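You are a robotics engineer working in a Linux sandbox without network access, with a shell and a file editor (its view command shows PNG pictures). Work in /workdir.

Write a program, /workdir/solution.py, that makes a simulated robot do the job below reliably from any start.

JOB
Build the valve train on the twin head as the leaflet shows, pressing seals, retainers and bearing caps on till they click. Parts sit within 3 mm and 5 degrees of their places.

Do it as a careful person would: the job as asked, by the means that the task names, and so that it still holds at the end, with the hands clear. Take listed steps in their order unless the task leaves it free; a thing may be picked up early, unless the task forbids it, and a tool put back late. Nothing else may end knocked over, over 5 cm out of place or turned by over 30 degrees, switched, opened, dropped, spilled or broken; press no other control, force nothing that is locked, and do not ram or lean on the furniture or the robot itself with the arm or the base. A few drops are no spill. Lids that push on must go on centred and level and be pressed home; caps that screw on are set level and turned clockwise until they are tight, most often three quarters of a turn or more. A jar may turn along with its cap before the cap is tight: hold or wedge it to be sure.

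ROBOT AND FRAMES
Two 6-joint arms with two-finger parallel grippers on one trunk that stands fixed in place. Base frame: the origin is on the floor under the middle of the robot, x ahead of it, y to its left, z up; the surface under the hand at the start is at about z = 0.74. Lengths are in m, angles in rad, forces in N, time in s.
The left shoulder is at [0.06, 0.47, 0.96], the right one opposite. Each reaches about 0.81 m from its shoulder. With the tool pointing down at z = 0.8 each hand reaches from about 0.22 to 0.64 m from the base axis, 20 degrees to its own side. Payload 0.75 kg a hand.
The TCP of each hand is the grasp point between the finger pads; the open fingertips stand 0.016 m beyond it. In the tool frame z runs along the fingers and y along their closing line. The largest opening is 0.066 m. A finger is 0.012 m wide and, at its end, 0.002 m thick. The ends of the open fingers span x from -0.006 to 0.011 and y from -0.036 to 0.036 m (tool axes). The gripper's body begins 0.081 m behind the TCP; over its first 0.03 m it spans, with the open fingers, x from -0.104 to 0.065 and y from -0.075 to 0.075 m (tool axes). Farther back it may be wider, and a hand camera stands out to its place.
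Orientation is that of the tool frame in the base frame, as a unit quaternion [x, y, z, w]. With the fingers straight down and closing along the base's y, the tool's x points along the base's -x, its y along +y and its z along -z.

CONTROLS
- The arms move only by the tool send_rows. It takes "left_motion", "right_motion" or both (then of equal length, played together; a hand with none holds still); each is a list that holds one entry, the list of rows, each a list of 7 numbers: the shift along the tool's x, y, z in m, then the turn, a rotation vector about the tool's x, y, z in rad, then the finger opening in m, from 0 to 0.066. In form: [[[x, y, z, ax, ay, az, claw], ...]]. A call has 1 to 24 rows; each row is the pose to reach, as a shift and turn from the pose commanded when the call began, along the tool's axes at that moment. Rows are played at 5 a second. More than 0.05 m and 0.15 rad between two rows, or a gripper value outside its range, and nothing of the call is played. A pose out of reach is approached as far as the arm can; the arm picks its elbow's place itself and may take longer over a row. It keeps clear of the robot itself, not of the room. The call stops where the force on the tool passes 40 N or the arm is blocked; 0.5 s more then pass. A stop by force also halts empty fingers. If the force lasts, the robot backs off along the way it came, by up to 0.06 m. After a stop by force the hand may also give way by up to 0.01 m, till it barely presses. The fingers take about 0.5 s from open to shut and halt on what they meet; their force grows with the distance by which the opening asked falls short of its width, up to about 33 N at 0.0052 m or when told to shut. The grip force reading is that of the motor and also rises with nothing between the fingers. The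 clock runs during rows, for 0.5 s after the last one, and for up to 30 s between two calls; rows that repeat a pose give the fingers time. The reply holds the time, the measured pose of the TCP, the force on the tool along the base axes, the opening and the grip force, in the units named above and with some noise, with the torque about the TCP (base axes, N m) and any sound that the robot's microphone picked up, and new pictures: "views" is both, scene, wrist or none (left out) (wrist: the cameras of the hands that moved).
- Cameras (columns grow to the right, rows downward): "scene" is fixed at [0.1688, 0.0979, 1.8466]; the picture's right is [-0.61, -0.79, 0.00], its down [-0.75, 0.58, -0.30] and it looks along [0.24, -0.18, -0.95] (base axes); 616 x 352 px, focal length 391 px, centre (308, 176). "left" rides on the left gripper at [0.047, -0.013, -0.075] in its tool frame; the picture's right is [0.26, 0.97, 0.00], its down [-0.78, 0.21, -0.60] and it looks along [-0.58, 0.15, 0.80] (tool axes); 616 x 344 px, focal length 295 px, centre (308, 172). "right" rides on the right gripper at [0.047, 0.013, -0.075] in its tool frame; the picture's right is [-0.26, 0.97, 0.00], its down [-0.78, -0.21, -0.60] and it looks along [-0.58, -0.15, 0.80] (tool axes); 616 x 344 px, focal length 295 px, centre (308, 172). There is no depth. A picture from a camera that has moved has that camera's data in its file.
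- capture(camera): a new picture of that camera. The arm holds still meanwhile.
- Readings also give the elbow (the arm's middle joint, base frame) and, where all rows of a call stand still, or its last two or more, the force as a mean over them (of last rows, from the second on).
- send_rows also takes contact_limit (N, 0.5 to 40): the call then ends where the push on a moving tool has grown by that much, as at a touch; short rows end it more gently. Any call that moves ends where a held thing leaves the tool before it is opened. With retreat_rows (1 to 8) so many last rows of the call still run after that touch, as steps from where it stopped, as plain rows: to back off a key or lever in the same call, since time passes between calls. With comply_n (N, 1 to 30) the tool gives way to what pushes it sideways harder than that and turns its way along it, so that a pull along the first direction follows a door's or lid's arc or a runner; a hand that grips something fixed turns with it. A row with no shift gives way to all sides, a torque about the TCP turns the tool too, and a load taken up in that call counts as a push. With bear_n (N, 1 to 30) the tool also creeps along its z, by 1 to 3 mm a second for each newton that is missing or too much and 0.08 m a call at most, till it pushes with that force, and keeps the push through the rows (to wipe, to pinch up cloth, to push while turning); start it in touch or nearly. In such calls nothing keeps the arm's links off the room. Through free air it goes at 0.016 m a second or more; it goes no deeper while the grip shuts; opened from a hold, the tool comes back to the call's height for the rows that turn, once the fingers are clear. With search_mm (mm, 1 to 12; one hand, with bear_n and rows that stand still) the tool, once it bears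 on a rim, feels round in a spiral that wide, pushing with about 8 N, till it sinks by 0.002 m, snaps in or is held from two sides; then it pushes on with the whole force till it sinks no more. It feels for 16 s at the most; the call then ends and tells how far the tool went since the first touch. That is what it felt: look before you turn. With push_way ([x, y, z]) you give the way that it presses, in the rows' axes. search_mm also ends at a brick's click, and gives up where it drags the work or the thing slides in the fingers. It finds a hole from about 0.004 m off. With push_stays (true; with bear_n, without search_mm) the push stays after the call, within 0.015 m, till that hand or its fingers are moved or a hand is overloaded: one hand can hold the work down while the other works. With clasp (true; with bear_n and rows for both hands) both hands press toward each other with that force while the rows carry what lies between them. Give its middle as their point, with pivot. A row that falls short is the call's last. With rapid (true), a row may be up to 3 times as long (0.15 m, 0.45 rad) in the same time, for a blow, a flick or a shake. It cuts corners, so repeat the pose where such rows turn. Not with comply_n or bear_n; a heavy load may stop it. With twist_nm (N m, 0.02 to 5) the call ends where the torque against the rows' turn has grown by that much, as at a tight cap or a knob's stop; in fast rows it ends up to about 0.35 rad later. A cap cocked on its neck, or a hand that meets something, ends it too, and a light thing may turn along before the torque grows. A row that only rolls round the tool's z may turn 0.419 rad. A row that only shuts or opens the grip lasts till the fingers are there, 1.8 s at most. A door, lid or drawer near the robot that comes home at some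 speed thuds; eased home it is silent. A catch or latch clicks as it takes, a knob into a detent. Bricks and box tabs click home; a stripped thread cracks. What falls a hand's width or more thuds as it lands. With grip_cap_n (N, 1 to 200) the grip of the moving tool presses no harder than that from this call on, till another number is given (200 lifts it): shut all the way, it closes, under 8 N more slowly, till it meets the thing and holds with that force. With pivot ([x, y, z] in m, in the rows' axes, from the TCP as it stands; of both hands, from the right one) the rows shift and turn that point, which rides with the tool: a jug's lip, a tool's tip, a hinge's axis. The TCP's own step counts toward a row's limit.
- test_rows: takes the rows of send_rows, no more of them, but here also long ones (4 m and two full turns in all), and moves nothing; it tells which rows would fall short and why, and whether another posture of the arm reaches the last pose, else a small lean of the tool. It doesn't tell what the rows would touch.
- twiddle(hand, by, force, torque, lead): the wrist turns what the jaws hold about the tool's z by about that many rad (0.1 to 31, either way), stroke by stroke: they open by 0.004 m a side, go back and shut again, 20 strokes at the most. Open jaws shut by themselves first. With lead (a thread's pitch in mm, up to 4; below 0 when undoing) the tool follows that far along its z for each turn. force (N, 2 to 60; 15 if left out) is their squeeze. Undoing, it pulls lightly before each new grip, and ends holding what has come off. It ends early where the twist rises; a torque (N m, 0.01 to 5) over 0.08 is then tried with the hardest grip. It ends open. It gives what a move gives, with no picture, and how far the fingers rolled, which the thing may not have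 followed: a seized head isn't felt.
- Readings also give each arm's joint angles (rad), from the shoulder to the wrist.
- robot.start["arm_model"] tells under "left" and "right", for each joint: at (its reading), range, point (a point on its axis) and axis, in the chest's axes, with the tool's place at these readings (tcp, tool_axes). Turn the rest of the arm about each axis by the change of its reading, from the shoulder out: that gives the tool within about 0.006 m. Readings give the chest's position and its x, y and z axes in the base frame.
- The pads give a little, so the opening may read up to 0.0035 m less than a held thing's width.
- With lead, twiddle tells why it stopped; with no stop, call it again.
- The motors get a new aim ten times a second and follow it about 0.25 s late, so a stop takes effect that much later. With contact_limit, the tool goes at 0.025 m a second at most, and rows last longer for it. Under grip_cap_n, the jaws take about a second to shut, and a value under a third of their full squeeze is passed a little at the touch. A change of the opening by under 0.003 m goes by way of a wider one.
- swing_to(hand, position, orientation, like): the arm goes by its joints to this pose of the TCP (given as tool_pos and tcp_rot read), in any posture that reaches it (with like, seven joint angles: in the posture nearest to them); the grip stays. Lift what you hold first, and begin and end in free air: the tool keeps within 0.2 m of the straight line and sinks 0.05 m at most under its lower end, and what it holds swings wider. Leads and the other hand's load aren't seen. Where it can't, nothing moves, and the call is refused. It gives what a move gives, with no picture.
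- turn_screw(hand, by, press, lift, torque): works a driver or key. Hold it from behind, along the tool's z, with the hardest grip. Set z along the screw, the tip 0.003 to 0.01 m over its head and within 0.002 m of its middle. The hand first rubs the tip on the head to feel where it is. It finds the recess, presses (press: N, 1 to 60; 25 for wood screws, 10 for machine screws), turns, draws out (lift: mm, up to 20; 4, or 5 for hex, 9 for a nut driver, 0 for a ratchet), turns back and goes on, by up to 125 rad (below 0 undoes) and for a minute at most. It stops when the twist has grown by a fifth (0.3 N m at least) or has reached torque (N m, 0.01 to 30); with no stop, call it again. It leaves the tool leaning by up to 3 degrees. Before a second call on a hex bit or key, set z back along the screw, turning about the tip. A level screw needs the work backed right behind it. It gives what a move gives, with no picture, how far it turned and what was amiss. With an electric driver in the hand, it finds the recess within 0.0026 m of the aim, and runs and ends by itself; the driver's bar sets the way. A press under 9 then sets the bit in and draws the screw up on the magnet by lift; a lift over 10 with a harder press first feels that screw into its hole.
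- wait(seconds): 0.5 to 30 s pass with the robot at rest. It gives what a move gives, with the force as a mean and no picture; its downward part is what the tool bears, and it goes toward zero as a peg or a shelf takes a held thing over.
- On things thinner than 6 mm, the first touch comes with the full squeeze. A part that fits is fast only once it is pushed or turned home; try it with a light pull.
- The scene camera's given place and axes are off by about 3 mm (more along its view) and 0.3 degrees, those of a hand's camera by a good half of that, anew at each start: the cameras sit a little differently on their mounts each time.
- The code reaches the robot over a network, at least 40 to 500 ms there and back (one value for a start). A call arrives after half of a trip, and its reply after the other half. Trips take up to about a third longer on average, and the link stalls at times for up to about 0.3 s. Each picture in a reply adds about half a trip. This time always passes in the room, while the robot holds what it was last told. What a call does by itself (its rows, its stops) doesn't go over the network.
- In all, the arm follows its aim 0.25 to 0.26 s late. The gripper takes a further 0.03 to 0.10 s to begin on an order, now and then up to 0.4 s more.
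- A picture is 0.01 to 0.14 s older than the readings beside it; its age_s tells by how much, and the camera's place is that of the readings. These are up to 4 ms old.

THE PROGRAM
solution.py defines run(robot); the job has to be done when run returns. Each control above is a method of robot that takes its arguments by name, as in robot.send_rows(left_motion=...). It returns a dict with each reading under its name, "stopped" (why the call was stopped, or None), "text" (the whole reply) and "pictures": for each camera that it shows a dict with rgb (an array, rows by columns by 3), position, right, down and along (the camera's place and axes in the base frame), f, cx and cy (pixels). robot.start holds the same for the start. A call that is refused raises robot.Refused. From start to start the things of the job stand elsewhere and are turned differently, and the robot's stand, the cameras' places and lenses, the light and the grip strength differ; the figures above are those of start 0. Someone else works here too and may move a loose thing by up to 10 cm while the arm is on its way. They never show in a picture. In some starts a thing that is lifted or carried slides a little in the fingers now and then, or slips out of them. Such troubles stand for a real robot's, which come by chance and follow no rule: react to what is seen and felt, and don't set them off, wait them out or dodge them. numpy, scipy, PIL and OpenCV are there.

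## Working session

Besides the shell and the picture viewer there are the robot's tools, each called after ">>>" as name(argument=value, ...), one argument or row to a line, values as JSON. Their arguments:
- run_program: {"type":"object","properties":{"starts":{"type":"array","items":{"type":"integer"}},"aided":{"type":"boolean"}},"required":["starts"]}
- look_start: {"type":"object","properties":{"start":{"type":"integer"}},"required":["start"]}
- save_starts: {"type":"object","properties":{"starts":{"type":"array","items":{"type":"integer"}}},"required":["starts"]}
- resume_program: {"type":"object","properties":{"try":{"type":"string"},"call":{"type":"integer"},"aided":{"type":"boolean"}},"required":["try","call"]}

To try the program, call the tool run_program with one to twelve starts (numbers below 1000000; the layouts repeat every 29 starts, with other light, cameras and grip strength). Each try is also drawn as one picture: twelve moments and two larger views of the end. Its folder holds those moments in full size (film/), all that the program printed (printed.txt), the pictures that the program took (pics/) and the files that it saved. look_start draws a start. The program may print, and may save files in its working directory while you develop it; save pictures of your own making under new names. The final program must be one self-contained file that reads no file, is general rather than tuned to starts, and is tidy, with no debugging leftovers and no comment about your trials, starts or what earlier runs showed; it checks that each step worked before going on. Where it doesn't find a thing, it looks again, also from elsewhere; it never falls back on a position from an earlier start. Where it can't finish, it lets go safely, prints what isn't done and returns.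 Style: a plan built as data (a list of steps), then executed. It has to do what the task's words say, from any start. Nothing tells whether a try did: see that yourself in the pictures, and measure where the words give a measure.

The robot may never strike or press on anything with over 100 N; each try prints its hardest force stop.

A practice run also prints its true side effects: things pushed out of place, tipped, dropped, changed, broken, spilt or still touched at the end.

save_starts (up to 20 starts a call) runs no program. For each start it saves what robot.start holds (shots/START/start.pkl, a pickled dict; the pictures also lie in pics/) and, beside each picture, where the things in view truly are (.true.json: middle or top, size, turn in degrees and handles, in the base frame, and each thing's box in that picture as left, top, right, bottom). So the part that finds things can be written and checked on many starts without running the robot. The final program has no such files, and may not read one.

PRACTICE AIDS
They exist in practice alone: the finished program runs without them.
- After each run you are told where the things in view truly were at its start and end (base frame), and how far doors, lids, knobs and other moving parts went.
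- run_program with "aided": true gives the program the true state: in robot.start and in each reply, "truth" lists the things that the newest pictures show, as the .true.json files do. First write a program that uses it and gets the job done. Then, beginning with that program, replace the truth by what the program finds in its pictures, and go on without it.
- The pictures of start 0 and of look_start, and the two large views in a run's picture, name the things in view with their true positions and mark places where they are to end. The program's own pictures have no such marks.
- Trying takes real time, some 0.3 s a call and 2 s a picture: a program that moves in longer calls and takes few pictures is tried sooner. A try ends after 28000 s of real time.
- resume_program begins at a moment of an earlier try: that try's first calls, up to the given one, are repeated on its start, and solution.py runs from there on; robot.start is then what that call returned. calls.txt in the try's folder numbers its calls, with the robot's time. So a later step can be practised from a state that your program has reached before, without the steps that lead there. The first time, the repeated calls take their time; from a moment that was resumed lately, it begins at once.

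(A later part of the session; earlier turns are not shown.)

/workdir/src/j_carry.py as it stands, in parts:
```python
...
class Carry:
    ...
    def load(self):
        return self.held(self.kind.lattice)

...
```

>>> run_program(
  starts=[103,104,105,106,107,108,109,110,111,112,113,114],
)

```text
start 103: the program ran to its end; ended at 938 s after 519 calls; force stops 0; side effects: none; picture: runs/023_start103/film.png
truly, at the start (base frame, m): blue valve spring middle [0.32, 0.385, 0.764], turned -177.0 degrees; bucket tappet middle [0.469, 0.585, 0.752], turned 97.0 degrees; blue valve spring middle [0.422, 0.35, 0.764], turned 69.0 degrees; bucket tappet middle [0.208, 0.381, 0.752], turned -160.0 degrees; blue valve spring middle [0.311, 0.23, 0.758], turned -85.0 degrees; bucket tappet middle [0.645, 0.286, 0.752], turned 57.0 degrees; blue valve spring middle [0.517, 0.333, 0.764], turned 130.0 degrees; bucket tappet middle [0.497, 0.401, 0.758], turned 18.0 degrees; cam housing middle [0.272, -0.326, 0.764], turned 91.0 degrees; camshaft middle [0.388, -0.204, 0.77], turned -87.0 degrees; stem seal middle [0.261, 0.506, 0.752], turned 151.0 degrees; spring retainer middle [0.541, 0.258, 0.745], turned 166.0 degrees; stem seal middle [0.554, 0.194, 0.746], turned -159.0 degrees; spring retainer middle [0.26, 0.17, 0.745], turned 29.0 degrees; stem seal middle [0.37, 0.604, 0.746], turned -92.0 degrees; spring retainer middle [0.668, 0.418, 0.745], turned -54.0 degrees
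truly, at the end (base frame, m): bucket tappet middle [0.425, 0.079, 0.838], turned -56.0 degrees; bucket tappet middle [0.425, 0.037, 0.838], turned 12.0 degrees; bucket tappet middle [0.425, 0.121, 0.838], turned -12.0 degrees; cam housing middle [0.425, 0.1, 0.846], turned -90.0 degrees; camshaft middle [0.425, 0.096, 0.863], turned -90.0 degrees; bearing cap middle [0.425, 0.198, 0.872], turned -91.0 degrees; bearing cap middle [0.425, 0.002, 0.872], turned 90.0 degrees; kitting board middle [0.395, 0.4, 0.743], turned -90.0 degrees; camshaft rest middle [0.386, -0.2, 0.755], turned -87.0 degrees
Done: press the four stem seals on, green side up, till they click
Done: set the four valve springs over the stems
Done: press the four spring retainers on till they click
Done: set the cam housing on its dowels
tappet: the fingers met something on their way down
Done: put the four tappets in, closed side up
Done: lay the camshaft in, its sprocket at the label's end
Done: press the two bearing caps on till they click

start 104: the program ran to its end; ended at 966 s after 538 calls; force stops 0; side effects: none; picture: runs/023_start104/film.png
truly, at the start (base frame, m): blue valve spring middle [0.589, 0.113, 0.758], turned 53.0 degrees; bucket tappet middle [0.308, 0.499, 0.752], turned -10.0 degrees; blue valve spring middle [0.525, 0.127, 0.758], turned -153.0 degrees; bucket tappet middle [0.302, 0.107, 0.752], turned -111.0 degrees; blue valve spring middle [0.227, 0.364, 0.758], turned 77.0 degrees; bucket tappet middle [0.265, 0.177, 0.756], turned 86.0 degrees; blue valve spring middle [0.27, 0.281, 0.764], turned 137.0 degrees; bucket tappet middle [0.264, 0.039, 0.752], turned 120.0 degrees; cam housing middle [0.305, -0.281, 0.764], turned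 -91.0 degrees; camshaft middle [0.601, -0.403, 0.756], turned 111.0 degrees; stem seal middle [0.336, -0.021, 0.746], turned -118.0 degrees; spring retainer middle [0.255, 0.469, 0.745], turned 92.0 degrees; stem seal middle [0.699, 0.269, 0.746], turned 128.0 degrees; spring retainer middle [0.523, 0.062, 0.745], turned 144.0 degrees; stem seal middle [0.527, 0.148, 0.746], turned -15.0 degrees; spring retainer middle [0.297, -0.019, 0.745], turned -8.0 degrees
truly, at the end (base frame, m): bucket tappet middle [0.425, 0.021, 0.838], turned -176.0 degrees; bucket tappet middle [0.425, -0.021, 0.838], turned 174.0 degrees; bucket tappet middle [0.425, -0.063, 0.838], turned 121.0 degrees; cam housing middle [0.425, 0.0, 0.846], turned 90.0 degrees; camshaft middle [0.425, -0.005, 0.863], turned -90.0 degrees; bearing cap middle [0.425, -0.098, 0.872], turned 91.0 degrees; bearing cap middle [0.425, 0.098, 0.872], turned 90.0 degrees; camshaft rest middle [0.395, -0.3, 0.755], turned -90.0 degrees; kitting board middle [0.395, 0.3, 0.743], turned -90.0 degrees
Done: press the four stem seals on, green side up, till they click
valve spring: it has gone from under the fingers
Done: set the four valve springs over the stems
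Done: press the four spring retainers on till they click
Done: set the cam housing on its dowels
Done: put the four tappets in, closed side up
Done: lay the camshaft in, its sprocket at the label's end
Done: press the two bearing caps on till they click

start 105: the program ran to its end; ended at 1191 s after 625 calls; force stops 0; side effects: none; picture: runs/023_start105/film.png
truly, at the start (base frame, m): blue valve spring middle [0.474, 0.497, 0.752], turned -178.0 degrees; bucket tappet middle [0.432, 0.545, 0.752], turned 164.0 degrees; blue valve spring middle [0.318, 0.095, 0.758], turned -85.0 degrees; bucket tappet middle [0.229, 0.274, 0.752], turned 160.0 degrees; blue valve spring middle [0.601, 0.131, 0.758], turned -46.0 degrees; bucket tappet middle [0.7, 0.3, 0.752], turned 173.0 degrees; blue valve spring middle [0.334, 0.018, 0.758], turned -83.0 degrees; bucket tappet middle [0.529, 0.286, 0.758], turned -2.0 degrees; cam housing middle [0.298, -0.266, 0.764], turned -74.0 degrees; camshaft middle [0.541, -0.187, 0.756], turned -77.0 degrees; spring retainer middle [0.299, 0.247, 0.751], turned 90.0 degrees; stem seal middle [0.37, 0.236, 0.752], turned -116.0 degrees; spring retainer middle [0.303, 0.546, 0.745], turned 134.0 degrees; spring retainer middle [0.608, 0.302, 0.745], turned 141.0 degrees; bearing cap middle [0.629, -0.319, 0.749], turned 90.0 degrees; bearing cap middle [0.55, -0.02, 0.749], turned 155.0 degrees
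truly, at the end (base frame, m): bucket tappet middle [0.425, 0.029, 0.838], turned -80.0 degrees; bucket tappet middle [0.425, -0.013, 0.838], turned 128.0 degrees; bucket tappet middle [0.425, 0.071, 0.838], turned -32.0 degrees; cam housing middle [0.425, 0.05, 0.846], turned -90.0 degrees; camshaft middle [0.425, 0.046, 0.863], turned -90.0 degrees; bearing cap middle [0.425, -0.048, 0.872], turned 90.0 degrees; bearing cap middle [0.425, 0.148, 0.872], turned 90.0 degrees; kitting board middle [0.395, 0.35, 0.743], turned -90.0 degrees; camshaft rest middle [0.395, -0.25, 0.755], turned -90.0 degrees
Done: press the four stem seals on, green side up, till they click
Done: set the four valve springs over the stems
Done: press the four spring retainers on till they click
Done: set the cam housing on its dowels
Done: put the four tappets in, closed side up
Done: lay the camshaft in, its sprocket at the label's end
Done: press the two bearing caps on till they click

start 106: the program ran to its end; ended at 920 s after 520 calls; force stops 0; side effects: none; picture: runs/023_start106/film.png
truly, at the start (base frame, m): blue valve spring middle [0.385, 0.391, 0.758], turned -137.0 degrees; bucket tappet middle [0.231, 0.251, 0.752], turned 90.0 degrees; blue valve spring middle [0.284, 0.008, 0.758], turned 25.0 degrees; bucket tappet middle [0.505, 0.092, 0.758], turned -26.0 degrees; blue valve spring middle [0.324, 0.373, 0.758], turned 83.0 degrees; bucket tappet middle [0.554, -0.115, 0.752], turned -142.0 degrees; blue valve spring middle [0.263, 0.412, 0.758], turned -95.0 degrees; bucket tappet middle [0.335, 0.035, 0.752], turned -161.0 degrees; cam housing middle [0.333, -0.444, 0.764], turned 87.0 degrees; camshaft middle [0.436, -0.447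, 0.77], turned -79.0 degrees; spring retainer middle [0.344, -0.021, 0.745], turned -144.0 degrees; stem seal middle [0.331, 0.123, 0.752], turned 94.0 degrees; spring retainer middle [0.576, 0.319, 0.745], turned 24.0 degrees; stem seal middle [0.231, 0.104, 0.746], turned 137.0 degrees; spring retainer middle [0.412, 0.265, 0.751], turned 78.0 degrees; stem seal middle [0.326, -0.097, 0.746], turned 114.0 degrees
truly, at the end (base frame, m): bucket tappet middle [0.425, -0.037, 0.838], turned 150.0 degrees; bucket tappet middle [0.425, -0.079, 0.838], turned -56.0 degrees; bucket tappet middle [0.425, -0.121, 0.838], turned -125.0 degrees; bucket tappet middle [0.425, -0.163, 0.838], turned -115.0 degrees; cam housing middle [0.425, -0.1, 0.846], turned -90.0 degrees; camshaft middle [0.425, -0.106, 0.863], turned -90.0 degrees; bearing cap middle [0.425, -0.198, 0.872], turned -90.0 degrees; bearing cap middle [0.425, -0.002, 0.872], turned -90.0 degrees; camshaft rest middle [0.433, -0.442, 0.755], turned -79.0 degrees; kitting board middle [0.395, 0.2, 0.743], turned -90.0 degrees
Done: press the four stem seals on, green side up, till they click
Done: set the four valve springs over the stems
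Done: press the four spring retainers on till they click
Done: set the cam housing on its dowels
Done: put the four tappets in, closed side up
Done: lay the camshaft in, its sprocket at the label's end
Done: press the two bearing caps on till they click

start 107: the program ran to its end; ended at 995 s after 577 calls; force stops 0; side effects: none; picture: runs/023_start107/film.png
truly, at the start (base frame, m): bucket tappet middle [0.54, 0.251, 0.758], turned -52.0 degrees; bucket tappet middle [0.523, 0.125, 0.752], turned -19.0 degrees; blue valve spring middle [0.601, 0.196, 0.758], turned -88.0 degrees; bucket tappet middle [0.563, 0.019, 0.752], turned 111.0 degrees; blue valve spring middle [0.321, -0.094, 0.758], turned 13.0 degrees; bucket tappet middle [0.399, 0.534, 0.752], turned 18.0 degrees; cam housing middle [0.259, -0.331, 0.764], turned -81.0 degrees; camshaft middle [0.407, -0.272, 0.77], turned -65.0 degrees; spring retainer middle [0.254, 0.037, 0.745], turned -139.0 degrees; stem seal middle [0.472, 0.494, 0.746], turned -176.0 degrees; spring retainer middle [0.322, -0.03, 0.745], turned 117.0 degrees; stem seal middle [0.581, 0.367, 0.746], turned 117.0 degrees; spring retainer middle [0.299, 0.17, 0.749], turned -44.0 degrees; stem seal middle [0.569, 0.09, 0.746], turned 82.0 degrees; bearing cap middle [0.581, -0.074, 0.749], turned 29.0 degrees; bearing cap middle [0.509, -0.427, 0.749], turned 82.0 degrees
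truly, at the end (base frame, m): bucket tappet middle [0.425, -0.021, 0.838], turned -80.0 degrees; bucket tappet middle [0.425, 0.021, 0.838], turned -34.0 degrees; bucket tappet middle [0.425, -0.064, 0.838], turned 95.0 degrees; cam housing middle [0.425, 0.0, 0.846], turned -90.0 degrees; camshaft middle [0.425, -0.006, 0.863], turned -90.0 degrees; bearing cap middle [0.425, 0.098, 0.872], turned 90.0 degrees; bearing cap middle [0.425, -0.098, 0.872], turned 90.0 degrees; kitting board middle [0.415, 0.295, 0.743], turned -94.0 degrees; camshaft rest middle [0.402, -0.269, 0.755], turned -65.0 degrees
Done: press the four stem seals on, green side up, till they click
Done: set the four valve springs over the stems
Done: press the four spring retainers on till they click
cam housing: it has slipped out of the fingers
Done: set the cam housing on its dowels
tappet: it has shifted too far in the fingers
Done: put the four tappets in, closed side up
Done: lay the camshaft in, its sprocket at the label's end
Done: press the two bearing caps on till they click

start 108: the program ran to its end; ended at 1027 s after 588 calls; force stops 0; side effects: none; picture: runs/023_start108/film.png
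truly, at the start (base frame, m): blue valve spring middle [0.509, 0.064, 0.758], turned 88.0 degrees; bucket tappet middle [0.285, 0.33, 0.758], turned -53.0 degrees; blue valve spring middle [0.529, 0.228, 0.758], turned 76.0 degrees; bucket tappet middle [0.456, 0.201, 0.758], turned -11.0 degrees; blue valve spring middle [0.559, 0.093, 0.758], turned -11.0 degrees; bucket tappet middle [0.511, 0.282, 0.752], turned -120.0 degrees; blue valve spring middle [0.213, -0.002, 0.758], turned -167.0 degrees; bucket tappet middle [0.522, -0.14, 0.752], turned -21.0 degrees; cam housing middle [0.25, -0.291, 0.764], turned -94.0 degrees; camshaft middle [0.39, -0.375, 0.77], turned -103.0 degrees; stem seal middle [0.246, 0.126, 0.752], turned 159.0 degrees; spring retainer middle [0.208, 0.2, 0.749], turned 92.0 degrees; stem seal middle [0.357, 0.203, 0.752], turned 7.0 degrees; spring retainer middle [0.275, 0.033, 0.745], turned 11.0 degrees; stem seal middle [0.39, 0.383, 0.747], turned -6.0 degrees; spring retainer middle [0.367, 0.44, 0.745], turned -33.0 degrees
truly, at the end (base frame, m): bucket tappet middle [0.375, -0.072, 0.838], turned 7.0 degrees; bucket tappet middle [0.375, -0.029, 0.838], turned 19.0 degrees; bucket tappet middle [0.375, 0.013, 0.838], turned -149.0 degrees; bucket tappet middle [0.375, -0.113, 0.838], turned 10.0 degrees; cam housing middle [0.375, -0.05, 0.846], turned -90.0 degrees; camshaft middle [0.375, -0.055, 0.863], turned -90.0 degrees; bearing cap middle [0.375, 0.048, 0.872], turned 90.0 degrees; bearing cap middle [0.375, -0.148, 0.872], turned -90.0 degrees; camshaft rest middle [0.388, -0.37, 0.755], turned -103.0 degrees; kitting board middle [0.347, 0.243, 0.743], turned -86.0 degrees
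Done: press the four stem seals on, green side up, till they click
Done: set the four valve springs over the stems
Done: press the four spring retainers on till they click
Done: set the cam housing on its dowels
tappet: it has gone from under the fingers
Done: put the four tappets in, closed side up
Done: lay the camshaft in, its sprocket at the label's end
Done: press the two bearing caps on till they click

start 109: the program ran to its end; ended at 1043 s after 532 calls; force stops 0; side effects: none; picture: runs/023_start109/film.png
truly, at the start (base frame, m): blue valve spring middle [0.495, 0.206, 0.764], turned -145.0 degrees; bucket tappet middle [0.477, 0.075, 0.756], turned -98.0 degrees; blue valve spring middle [0.305, 0.305, 0.764], turned -31.0 degrees; bucket tappet middle [0.248, 0.406, 0.752], turned 119.0 degrees; blue valve spring middle [0.351, 0.127, 0.764], turned 56.0 degrees; bucket tappet middle [0.594, 0.123, 0.752], turned -118.0 degrees; blue valve spring middle [0.311, -0.04, 0.758], turned 90.0 degrees; bucket tappet middle [0.242, 0.131, 0.756], turned -158.0 degrees; cam housing middle [0.293, -0.411, 0.764], turned -101.0 degrees; camshaft middle [0.344, -0.255, 0.756], turned -180.0 degrees; stem seal middle [0.533, 0.363, 0.746], turned 103.0 degrees; spring retainer middle [0.254, 0.005, 0.745], turned -166.0 degrees; stem seal middle [0.366, 0.231, 0.752], turned 175.0 degrees; spring retainer middle [0.332, 0.022, 0.745], turned 20.0 degrees; stem seal middle [0.289, -0.142, 0.746], turned -91.0 degrees; spring retainer middle [0.563, -0.12, 0.745], turned 79.0 degrees
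truly, at the end (base frame, m): bucket tappet middle [0.425, -0.037, 0.838], turned -99.0 degrees; bucket tappet middle [0.425, -0.121, 0.838], turned 44.0 degrees; bucket tappet middle [0.425, -0.079, 0.838], turned -135.0 degrees; cam housing middle [0.425, -0.1, 0.846], turned 90.0 degrees; camshaft middle [0.425, -0.105, 0.863], turned -90.0 degrees; bearing cap middle [0.425, -0.002, 0.872], turned 91.0 degrees; camshaft rest middle [0.395, -0.4, 0.755], turned -90.0 degrees; kitting board middle [0.383, 0.209, 0.743], turned -90.0 degrees
Done: press the four stem seals on, green side up, till they click
Done: set the four valve springs over the stems
Done: press the four spring retainers on till they click
Done: set the cam housing on its dowels
tappet: it is not where it was seen
Done: put the four tappets in, closed side up
Done: lay the camshaft in, its sprocket at the label's end
Done: press the two bearing caps on till they click

start 110: the program ran to its end; ended at 1798 s after 653 calls; force stops 0; side effects: none; picture: runs/023_start110/film.png
truly, at the start (base frame, m): blue valve spring middle [0.53, 0.103, 0.758], turned 35.0 degrees; bucket tappet middle [0.404, 0.223, 0.758], turned 34.0 degrees; blue valve spring middle [0.554, 0.203, 0.764], turned 148.0 degrees; bucket tappet middle [0.645, -0.086, 0.752], turned 78.0 degrees; blue valve spring middle [0.321, 0.4, 0.752], turned -2.0 degrees; bucket tappet middle [0.589, 0.054, 0.752], turned 124.0 degrees; blue valve spring middle [0.468, 0.113, 0.752], turned 178.0 degrees; bucket tappet middle [0.318, 0.021, 0.752], turned 88.0 degrees; cam housing middle [0.345, -0.396, 0.764], turned -80.0 degrees; camshaft middle [0.526, -0.338, 0.756], turned 103.0 degrees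; stem seal middle [0.359, 0.191, 0.752], turned 131.0 degrees; spring retainer middle [0.338, 0.094, 0.745], turned -123.0 degrees; stem seal middle [0.486, 0.25, 0.752], turned -28.0 degrees; spring retainer middle [0.364, 0.386, 0.75], turned 170.0 degrees; spring retainer middle [0.709, 0.299, 0.745], turned -18.0 degrees; stem seal middle [0.377, -0.147, 0.746], turned 13.0 degrees
truly, at the end (base frame, m): bucket tappet middle [0.476, 0.013, 0.838], turned -57.0 degrees; bucket tappet middle [0.475, -0.029, 0.838], turned 99.0 degrees; bucket tappet middle [0.476, -0.071, 0.839], turned 168.0 degrees; cam housing middle [0.475, -0.05, 0.846], turned 90.0 degrees; camshaft middle [0.337, -0.026, 0.756], turned -90.0 degrees; spring retainer middle [0.475, -0.113, 0.841], turned -153.0 degrees; bearing cap middle [0.724, -0.364, 0.749], turned 142.0 degrees; bearing cap middle [0.375, -0.2, 0.749], turned 135.0 degrees; camshaft rest middle [0.445, -0.35, 0.755], turned -90.0 degrees; kitting board middle [0.449, 0.262, 0.743], turned -87.0 degrees
Done: press the four stem seals on, green side up, till they click
Done: set the four valve springs over the stems
Done: press the four spring retainers on till they click
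Done: set the cam housing on its dowels
tappet: it has slipped out of the fingers
tappet: it is not where it was seen
tappet: it is not where it was seen
tappet: it is not where it was seen
tappet: it is not where it was seen
tappet: it is not where it was seen
Giving up: 1 of 4 seats for a tappet are still empty
Not done: put the four tappets in, closed side up
Not done: lay the camshaft in, its sprocket at the label's end
Not done: press the two bearing caps on till they click

start 111: the program ran to its end; ended at 851 s after 501 calls; force stops 0; side effects: none; picture: runs/023_start111/film.png
truly, at the start (base frame, m): blue valve spring middle [0.236, 0.127, 0.758], turned 141.0 degrees; bucket tappet middle [0.434, 0.346, 0.758], turned -132.0 degrees; blue valve spring middle [0.283, 0.053, 0.758], turned 121.0 degrees; bucket tappet middle [0.624, 0.386, 0.752], turned 151.0 degrees; blue valve spring middle [0.592, 0.091, 0.758], turned 142.0 degrees; bucket tappet middle [0.568, -0.017, 0.752], turned -58.0 degrees; blue valve spring middle [0.439, 0.405, 0.764], turned -61.0 degrees; bucket tappet middle [0.535, 0.061, 0.752], turned 77.0 degrees; cam housing middle [0.281, -0.376, 0.764], turned 66.0 degrees; camshaft middle [0.575, -0.313, 0.756], turned 88.0 degrees; stem seal middle [0.443, 0.513, 0.746], turned -85.0 degrees; spring retainer middle [0.483, 0.203, 0.751], turned 163.0 degrees; stem seal middle [0.294, 0.458, 0.746], turned -109.0 degrees; spring retainer middle [0.326, 0.216, 0.751], turned -94.0 degrees; stem seal middle [0.435, 0.295, 0.752], turned -179.0 degrees; spring retainer middle [0.234, -0.075, 0.745], turned 146.0 degrees
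truly, at the end (base frame, m): bucket tappet middle [0.425, 0.021, 0.838], turned -163.0 degrees; bucket tappet middle [0.425, -0.063, 0.839], turned -14.0 degrees; bucket tappet middle [0.425, -0.021, 0.838], turned 76.0 degrees; cam housing middle [0.425, 0.0, 0.846], turned -90.0 degrees; camshaft middle [0.425, -0.005, 0.863], turned -90.0 degrees; bearing cap middle [0.425, 0.098, 0.872], turned 90.0 degrees; bearing cap middle [0.425, -0.098, 0.872], turned -90.0 degrees; camshaft rest middle [0.395, -0.3, 0.755], turned -90.0 degrees; kitting board middle [0.395, 0.3, 0.743], turned -90.0 degrees
Done: press the four stem seals on, green side up, till they click
Done: set the four valve springs over the stems
Done: press the four spring retainers on till they click
Done: set the cam housing on its dowels
Done: put the four tappets in, closed side up
Done: lay the camshaft in, its sprocket at the label's end
Done: press the two bearing caps on till they click

start 112: the program ran to its end; ended at 1023 s after 619 calls; force stops 1, the hardest at 40 N; side effects: none; picture: runs/023_start112/film.png
truly, at the start (base frame, m): blue valve spring middle [0.48, 0.158, 0.764], turned 31.0 degrees; bucket tappet middle [0.476, 0.108, 0.758], turned 156.0 degrees; blue valve spring middle [0.683, 0.124, 0.758], turned -33.0 degrees; bucket tappet middle [0.358, -0.119, 0.752], turned 29.0 degrees; blue valve spring middle [0.57, -0.143, 0.758], turned 0.0 degrees; bucket tappet middle [0.602, -0.019, 0.752], turned 92.0 degrees; blue valve spring middle [0.278, 0.091, 0.758], turned -139.0 degrees; bucket tappet middle [0.639, 0.058, 0.752], turned -106.0 degrees; cam housing middle [0.358, -0.388, 0.764], turned 80.0 degrees; camshaft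 middle [0.558, -0.319, 0.756], turned 87.0 degrees; stem seal middle [0.429, 0.443, 0.746], turned 166.0 degrees; spring retainer middle [0.382, -0.036, 0.745], turned 149.0 degrees; spring retainer middle [0.368, 0.236, 0.751], turned -84.0 degrees; stem seal middle [0.44, 0.162, 0.752], turned 110.0 degrees; spring retainer middle [0.293, -0.067, 0.745], turned 48.0 degrees; stem seal middle [0.349, 0.354, 0.746], turned 76.0 degrees
truly, at the end (base frame, m): bucket tappet middle [0.475, -0.037, 0.838], turned 157.0 degrees; bucket tappet middle [0.475, -0.079, 0.838], turned 31.0 degrees; bucket tappet middle [0.475, -0.121, 0.838], turned -12.0 degrees; bucket tappet middle [0.475, -0.163, 0.838], turned -120.0 degrees; cam housing middle [0.475, -0.1, 0.846], turned 90.0 degrees; camshaft middle [0.475, -0.105, 0.863], turned -90.0 degrees; bearing cap middle [0.475, -0.198, 0.872], turned -89.0 degrees; bearing cap middle [0.475, -0.002, 0.872], turned 90.0 degrees; camshaft rest middle [0.445, -0.4, 0.755], turned -90.0 degrees; kitting board middle [0.445, 0.2, 0.743], turned -90.0 degrees
stem seal: it has gone from under the fingers
Done: press the four stem seals on, green side up, till they click
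Done: set the four valve springs over the stems
Done: press the four spring retainers on till they click
Done: set the cam housing on its dowels
Done: put the four tappets in, closed side up
Done: lay the camshaft in, its sprocket at the label's end
Done: press the two bearing caps on till they click

start 113: the program ran to its end; ended at 859 s after 498 calls; force stops 0; side effects: none; picture: runs/023_start113/film.png
truly, at the start (base frame, m): blue valve spring middle [0.244, 0.14, 0.758], turned -32.0 degrees; bucket tappet middle [0.479, 0.246, 0.758], turned 93.0 degrees; blue valve spring middle [0.313, 0.151, 0.764], turned -163.0 degrees; bucket tappet middle [0.538, 0.231, 0.756], turned -120.0 degrees; blue valve spring middle [0.583, -0.116, 0.758], turned 170.0 degrees; bucket tappet middle [0.377, 0.174, 0.758], turned -91.0 degrees; blue valve spring middle [0.316, -0.095, 0.758], turned -49.0 degrees; bucket tappet middle [0.57, -0.013, 0.752], turned -97.0 degrees; cam housing middle [0.292, -0.38, 0.764], turned 70.0 degrees; camshaft middle [0.445, -0.422, 0.77], turned -80.0 degrees; spring retainer middle [0.613, 0.161, 0.745], turned 96.0 degrees; stem seal middle [0.541, 0.327, 0.746], turned 90.0 degrees; spring retainer middle [0.371, 0.307, 0.751], turned -91.0 degrees; stem seal middle [0.562, 0.062, 0.746], turned -72.0 degrees; spring retainer middle [0.472, 0.387, 0.745], turned 172.0 degrees; stem seal middle [0.404, 0.113, 0.752], turned 89.0 degrees
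truly, at the end (base frame, m): bucket tappet middle [0.425, -0.037, 0.838], turned 3.0 degrees; bucket tappet middle [0.425, -0.121, 0.838], turned -166.0 degrees; bucket tappet middle [0.425, -0.079, 0.838], turned 164.0 degrees; bucket tappet middle [0.425, -0.163, 0.838], turned -52.0 degrees; cam housing middle [0.425, -0.1, 0.846], turned -90.0 degrees; camshaft middle [0.425, -0.106, 0.863], turned -90.0 degrees; bearing cap middle [0.425, -0.002, 0.872], turned 91.0 degrees; bearing cap middle [0.425, -0.198, 0.872], turned -90.0 degrees; camshaft rest middle [0.44, -0.418, 0.755], turned -80.0 degrees; kitting board middle [0.395, 0.2, 0.743], turned -90.0 degrees
Done: press the four stem seals on, green side up, till they click
Done: set the four valve springs over the stems
Done: press the four spring retainers on till they click
Done: set the cam housing on its dowels
Done: put the four tappets in, closed side up
Done: lay the camshaft in, its sprocket at the label's end
Done: press the two bearing caps on till they click

start 114: the program ran to its end; ended at 1216 s after 572 calls; force stops 0; side effects: none; picture: runs/023_start114/film.png
truly, at the start (base frame, m): blue valve spring middle [0.314, 0.082, 0.758], turned 176.0 degrees; bucket tappet middle [0.607, 0.029, 0.752], turned 113.0 degrees; blue valve spring middle [0.47, 0.352, 0.764], turned -69.0 degrees; bucket tappet middle [0.566, 0.322, 0.758], turned -160.0 degrees; blue valve spring middle [0.698, 0.284, 0.758], turned 46.0 degrees; bucket tappet middle [0.314, 0.014, 0.752], turned 142.0 degrees; blue valve spring middle [0.403, 0.447, 0.758], turned 132.0 degrees; bucket tappet middle [0.588, -0.054, 0.752], turned 151.0 degrees; cam housing middle [0.332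, -0.158, 0.764], turned -81.0 degrees; camshaft middle [0.48, -0.36, 0.77], turned -99.0 degrees; stem seal middle [0.621, 0.082, 0.746], turned 80.0 degrees; spring retainer middle [0.663, 0.39, 0.745], turned -174.0 degrees; stem seal middle [0.336, 0.387, 0.747], turned 177.0 degrees; spring retainer middle [0.367, 0.031, 0.745], turned -13.0 degrees; stem seal middle [0.451, 0.129, 0.752], turned -178.0 degrees; spring retainer middle [0.361, 0.155, 0.751], turned 55.0 degrees
truly, at the end (base frame, m): bucket tappet middle [0.475, -0.029, 0.838], turned -172.0 degrees; bucket tappet middle [0.475, -0.113, 0.838], turned 142.0 degrees; bucket tappet middle [0.475, -0.071, 0.838], turned 166.0 degrees; cam housing middle [0.475, -0.05, 0.846], turned -90.0 degrees; camshaft middle [0.475, -0.056, 0.863], turned -90.0 degrees; bearing cap middle [0.475, 0.048, 0.872], turned -91.0 degrees; bearing cap middle [0.475, -0.148, 0.872], turned -90.0 degrees; camshaft rest middle [0.477, -0.355, 0.755], turned -99.0 degrees; kitting board middle [0.445, 0.25, 0.743], turned -90.0 degrees
Done: press the four stem seals on, green side up, till they click
Done: set the four valve springs over the stems
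Done: press the four spring retainers on till they click
Done: set the cam housing on its dowels
Done: put the four tappets in, closed side up
Done: lay the camshaft in, its sprocket at the label's end
Done: press the two bearing caps on till they click
```

```bash
cd /workdir; cp solution.py old/final_023.py; ls runs/023_start110 runs/023_start110/film; ls runs/023_start110/pics | wc -l; ls runs/023_start110/pics | tail -5; tail -3 runs/023_start110/calls.txt; python -c "
from PIL import Image
import glob
print(Image.open('runs/023_start110/film.png').size)
for f in sorted(glob.glob('runs/023_start110/film/*')): print(f, Image.open(f).size if f.endswith(('png','jpg')) else '')"
```

```text
runs/023_start110:
calls.txt
film
film.png
pics
printed.txt
solution.py

runs/023_start110/film:
00_0s.png
01_77s.png
02_116s.png
03_185s.png
04_285s.png
05_437s.png
06_600s.png
07_828s.png
08_1032s.png
09_1279s.png
10_1519s.png
11_1798s.png
578
711_left.png
714_right.json
714_right.png
716_left.json
716_left.png
651 1786.0 s send_rows
652 1790.5 s send_rows
653 1797.6 s send_rows
(1280, 1000)
runs/023_start110/film/00_0s.png (640, 400)
runs/023_start110/film/01_77s.png (640, 400)
runs/023_start110/film/02_116s.png (640, 400)
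runs/023_start110/film/03_185s.png (640, 400)
runs/023_start110/film/04_285s.png (640, 400)
runs/023_start110/film/05_437s.png (640, 400)
runs/023_start110/film/06_600s.png (640, 400)
runs/023_start110/film/07_828s.png (640, 400)
runs/023_start110/film/08_1032s.png (640, 400)
runs/023_start110/film/09_1279s.png (640, 400)
runs/023_start110/film/10_1519s.png (640, 400)
runs/023_start110/film/11_1798s.png (640, 400)
```

View /workdir/runs/023_start110/film.png

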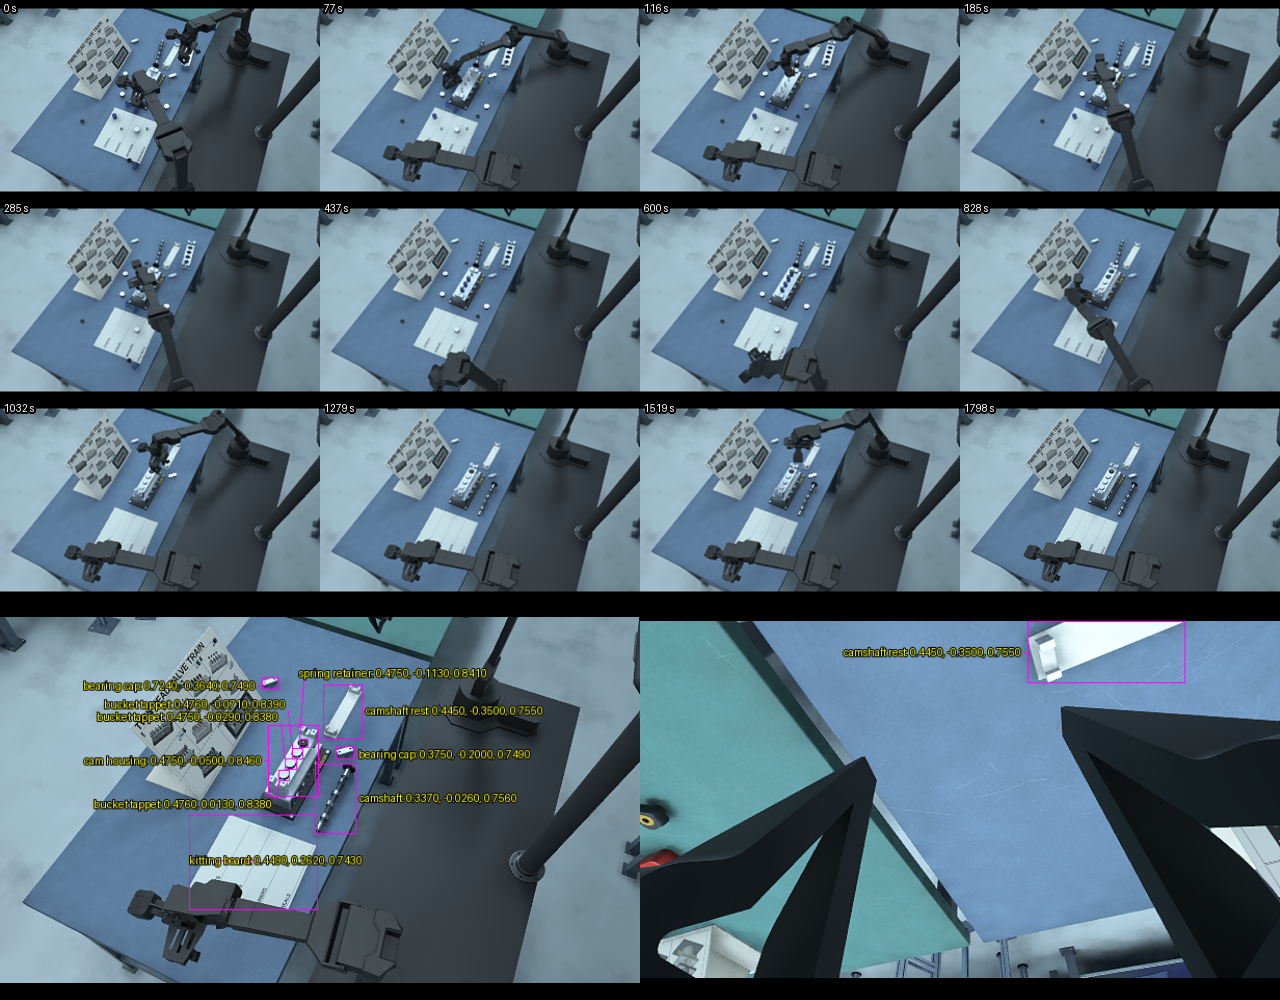

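```bash
cd /workdir && cat runs/023_start110/pics/716_left.json; echo; python - <<'E'
import glob,json,os,numpy as np
fs=sorted(glob.glob('runs/023_start110/pics/*.json'),key=lambda f:int(os.path.basename(f).split('_')[0]))
out=[]
for f in fs:
    n=int(os.path.basename(f).split('_')[0])
    if 470<n<620:
        j=json.load(open(f)); p=np.array(j['position']); a=np.array(j['along']); g=p+a*(0.76-p[2])/a[2]
        out.append('%s(%d,%d)'%(os.path.basename(f)[:-5].replace('_left','l').replace('_right','r'),*g[:2]*1000))
print(' '.join(out))
E
```

```text
{"position": [0.5222, 0.2239, 1.0151], "right": [0.976, -0.2067, -0.0698], "down": [-0.0841, -0.6516, 0.754], "along": [-0.2013, -0.7299, -0.6532], "f": 295.4, "cx": 308.0, "cy": 172.0, "age_s": 0.041}
482r(549,29) 484l(651,-111) 485l(614,-25) 491l(663,-171) 498r(383,-47) 499r(359,-71) 505r(583,0) 506r(573,-3) 519r(553,-8) 521l(444,159) 522l(403,147) 523l(402,154) 525l(399,155) 528r(534,-348) 528l(533,371) 529r(528,-525) 529l(525,548) 530r(468,-503) 530l(450,526) 531l(593,458) 531r(603,-431) 532l(249,524) 532r(272,-500) 533l(262,487) 533r(263,-459) 534l(270,219) 534r(256,-193) 535r(528,-126) 535l(514,153) 536l(573,72) 536r(588,-34) 537l(435,107) 537r(437,-70) 538r(448,-74) 538l(448,116) 540r(545,-55) 543l(484,-218) 545r(406,-11) 546r(467,-96) 548r(461,-139) 550r(455,-59) 551r(519,-89) 553r(449,-91) 554r(565,69) 556l(442,-89) 558r(772,496) 559r(566,-139) 560r(572,-129) 563r(576,-137) 565r(554,-53) 566r(409,-15) 568r(515,-179) 569r(532,-243) 571r(514,-406) 572r(519,-423) 574r(526,-376) 580r(346,47) 586r(456,-254) 588r(490,-244) 589r(491,-255) 591r(498,-249) 593r(555,-53) 594r(410,-13) 596r(515,-177) 597r(465,-88) 599r(461,-122) 600r(516,-97) 602l(523,20) 605r(561,-290) 605l(559,313) 606r(609,-459) 606l(603,478) 607l(422,511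) 607r(441,-485) 608l(581,428) 608r(592,-397) 609l(221,509) 609r(244,-482) 610l(273,453) 610r(267,-423) 611l(231,204) 611r(215,-174) 612l(409,86) 612r(422,-38) 613l(459,38) 613r(462,17) 614r(361,-81) 614l(366,123) 615r(383,-110) 615l(388,153) 617r(493,-131) 619r(497,-158)
```

```bash
cd /workdir && cat > dev/pics.py <<'E'
import sys,cv2,numpy as np
# run cols scale names...
run,cols,sc=sys.argv[1].replace('_','_start'),int(sys.argv[2]),float(sys.argv[3]); ims=[]
for n in sys.argv[4:]:
    im=cv2.imread(f"/workdir/runs/{run}/pics/{int(n[:-1]):03d}_{dict(l='left',r='right',s='scene')[n[-1]]}.png")[:344]
    im=np.ascontiguousarray(cv2.resize((255*(im/255)**.8).astype(np.uint8),None,fx=sc,fy=sc,interpolation=cv2.INTER_AREA if sc<1 else cv2.INTER_CUBIC)[::-1,::-1]); cv2.putText(im,n,(3,13),0,.45,(0,255,255),1); ims.append(im)
while len(ims)%cols: ims.append(ims[0]*0)
cv2.imwrite('/workdir/v/a.png',np.vstack([np.hstack(ims[i:i+cols]) for i in range(0,len(ims),cols)]))
E
python dev/pics.py 023_110 3 1 505r 506r 519r 521l 522l 535r 536l 536r 537l 540r 554r 559r
```

```text
(no output)
```

```bash
cd /workdir; ls; ls tries | tail -20; ls -la solution.py old/final_023.py; cmp solution.py old/final_023.py && echo same
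```

```text
dev
mk.sh
mkx.sh
old
pics
runs
shots
solution.py
src
start0
v
-rw-r--r-- 1 agent agent 121163 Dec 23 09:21 old/final_023.py
-rw-r--r-- 1 agent agent 121163 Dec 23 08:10 solution.py
samels: cannot access 'tries': No such file or directory
```

View /workdir/v/a.png

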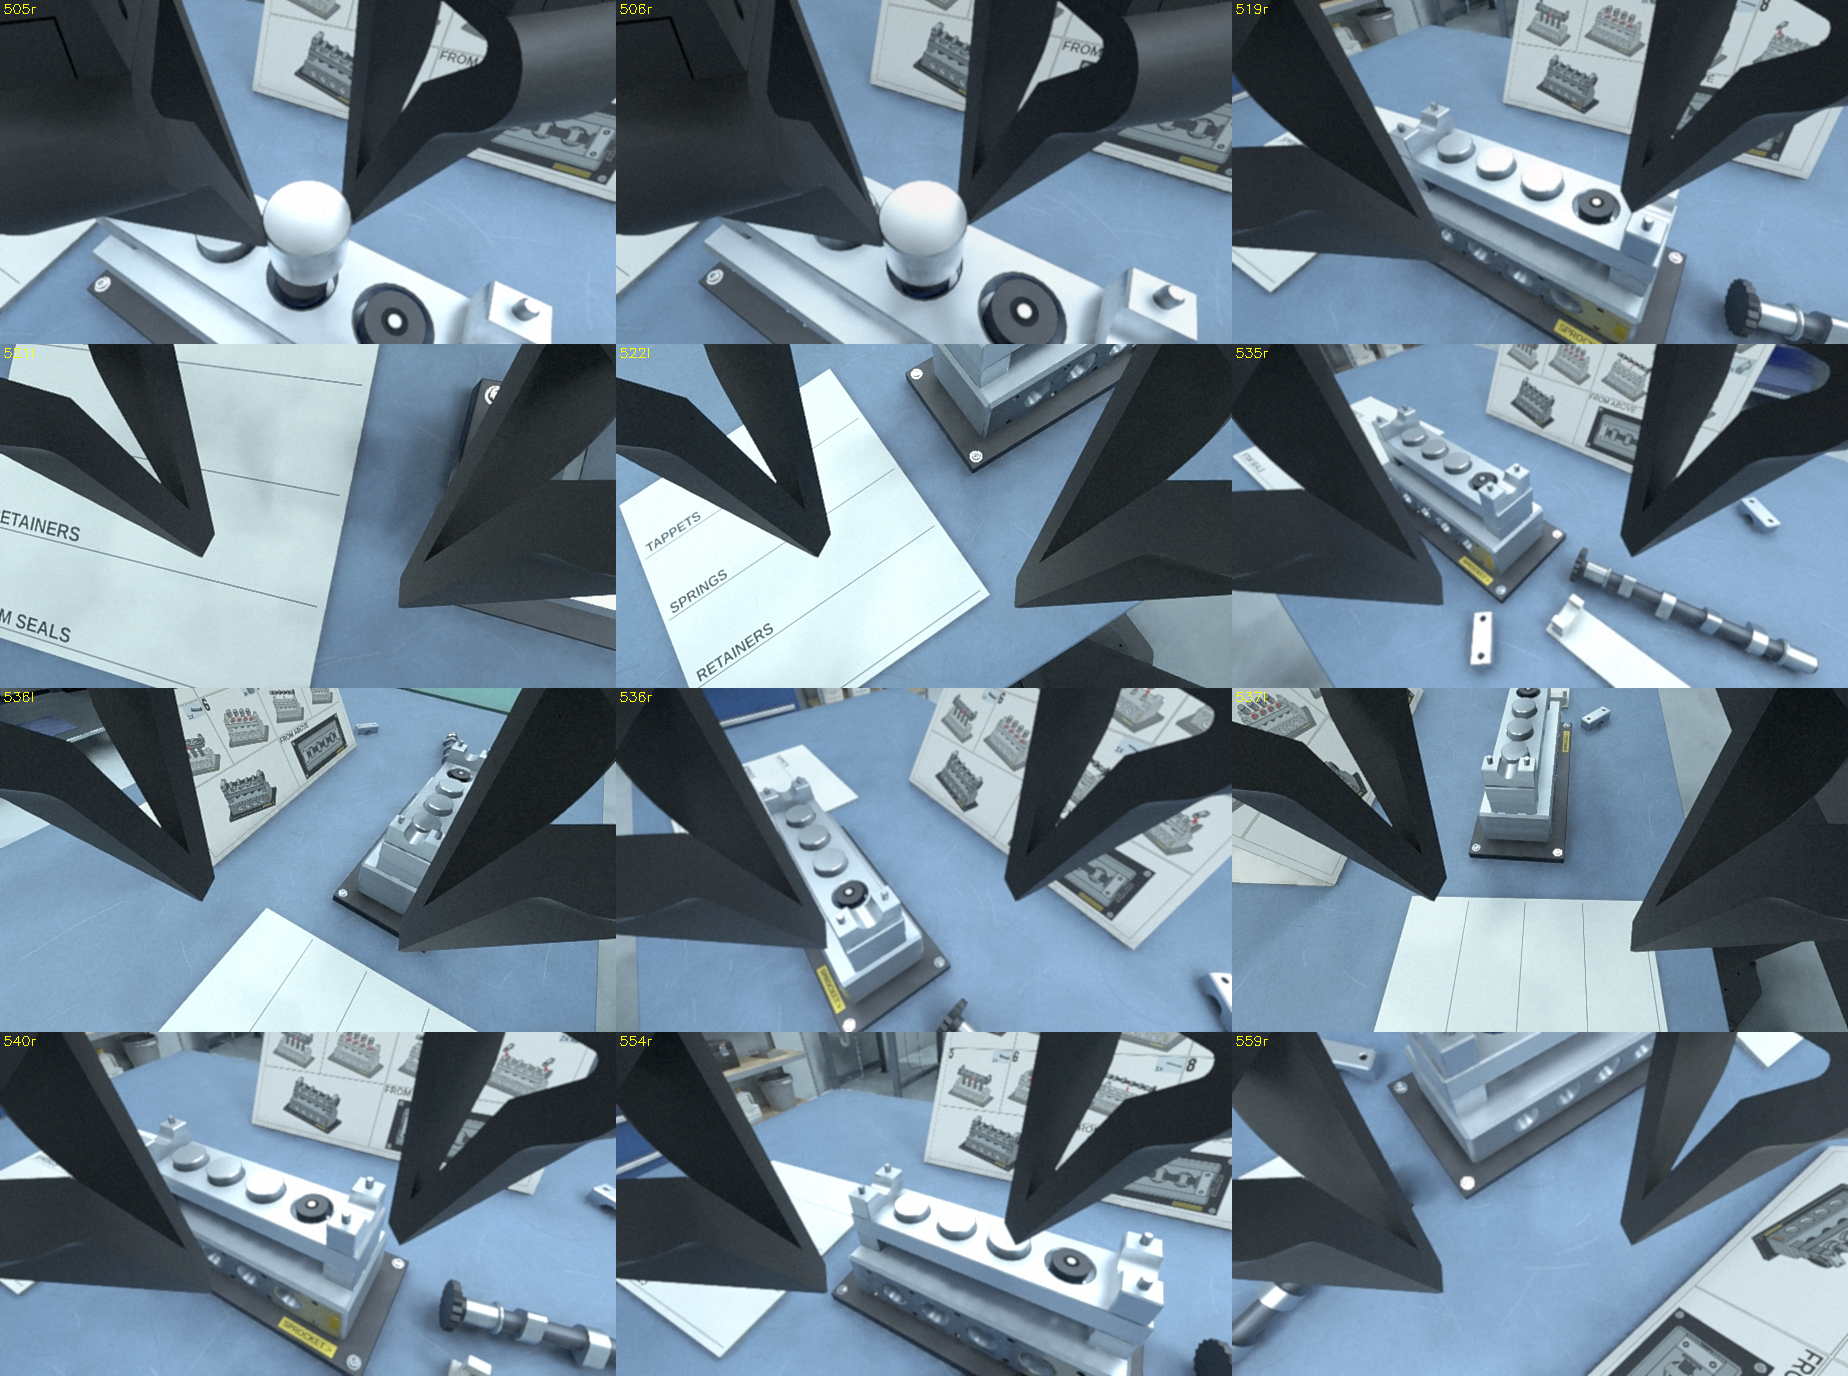

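```bash
cd /workdir; ls runs | tail -16; cat runs/023_110*/printed.txt 2>/dev/null | head -80; ls runs/023_110* | head
```

```text
022_start68
022_start69
022_start70
022_start72
023_start103
023_start104
023_start105
023_start106
023_start107
023_start108
023_start109
023_start110
023_start111
023_start112
023_start113
023_start114ls: cannot access 'runs/023_110*': No such file or directory
```

```bash
cd /workdir; cat dev/pics.py; wc -l src/*
```

```text
import sys,cv2,numpy as np
# run cols scale names...
run,cols,sc=sys.argv[1].replace('_','_start'),int(sys.argv[2]),float(sys.argv[3]); ims=[]
for n in sys.argv[4:]:
    im=cv2.imread(f"/workdir/runs/{run}/pics/{int(n[:-1]):03d}_{dict(l='left',r='right',s='scene')[n[-1]]}.png")[:344]
    im=np.ascontiguousarray(cv2.resize((255*(im/255)**.8).astype(np.uint8),None,fx=sc,fy=sc,interpolation=cv2.INTER_AREA if sc<1 else cv2.INTER_CUBIC)[::-1,::-1]); cv2.putText(im,n,(3,13),0,.45,(0,255,255),1); ims.append(im)
while len(ims)%cols: ims.append(ims[0]*0)
cv2.imwrite('/workdir/v/a.png',np.vstack([np.hstack(ims[i:i+cols]) for i in range(0,len(ims),cols)]))
   119 src/a_base.py
   369 src/b_edges.py
    49 src/b_hand.py
   295 src/c_things.py
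   235 src/d_arm.py
   307 src/e_space.py
    82 src/f_head.py
   105 src/g_world.py
   343 src/h_find.py
   207 src/i_place.py
   425 src/j_carry.py
    60 src/k_plan.py
  2596 total
```

```bash
cd /workdir; cat runs/023_start110/printed.txt | head -80; ls runs/023_start110; ls runs/023_start110/pics | wc -l; grep -n -i -E "slip|left the|thud|heard" runs/023_start110/calls.txt | head -40; head -5 runs/023_start110/calls.txt
```

```text
Done: press the four stem seals on, green side up, till they click
Done: set the four valve springs over the stems
Done: press the four spring retainers on till they click
Done: set the cam housing on its dowels
tappet: it has slipped out of the fingers
tappet: it is not where it was seen
tappet: it is not where it was seen
tappet: it is not where it was seen
tappet: it is not where it was seen
tappet: it is not where it was seen
Giving up: 1 of 4 seats for a tappet are still empty
Not done: put the four tappets in, closed side up
Not done: lay the camshaft in, its sprocket at the label's end
Not done: press the two bearing caps on till they click
calls.txt
film
film.png
pics
printed.txt
solution.py
578
1 0.9 s swing_to
2 1.9 s swing_to
3 4.6 s send_rows
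4 7.3 s send_rows
5 12.5 s send_rows
```

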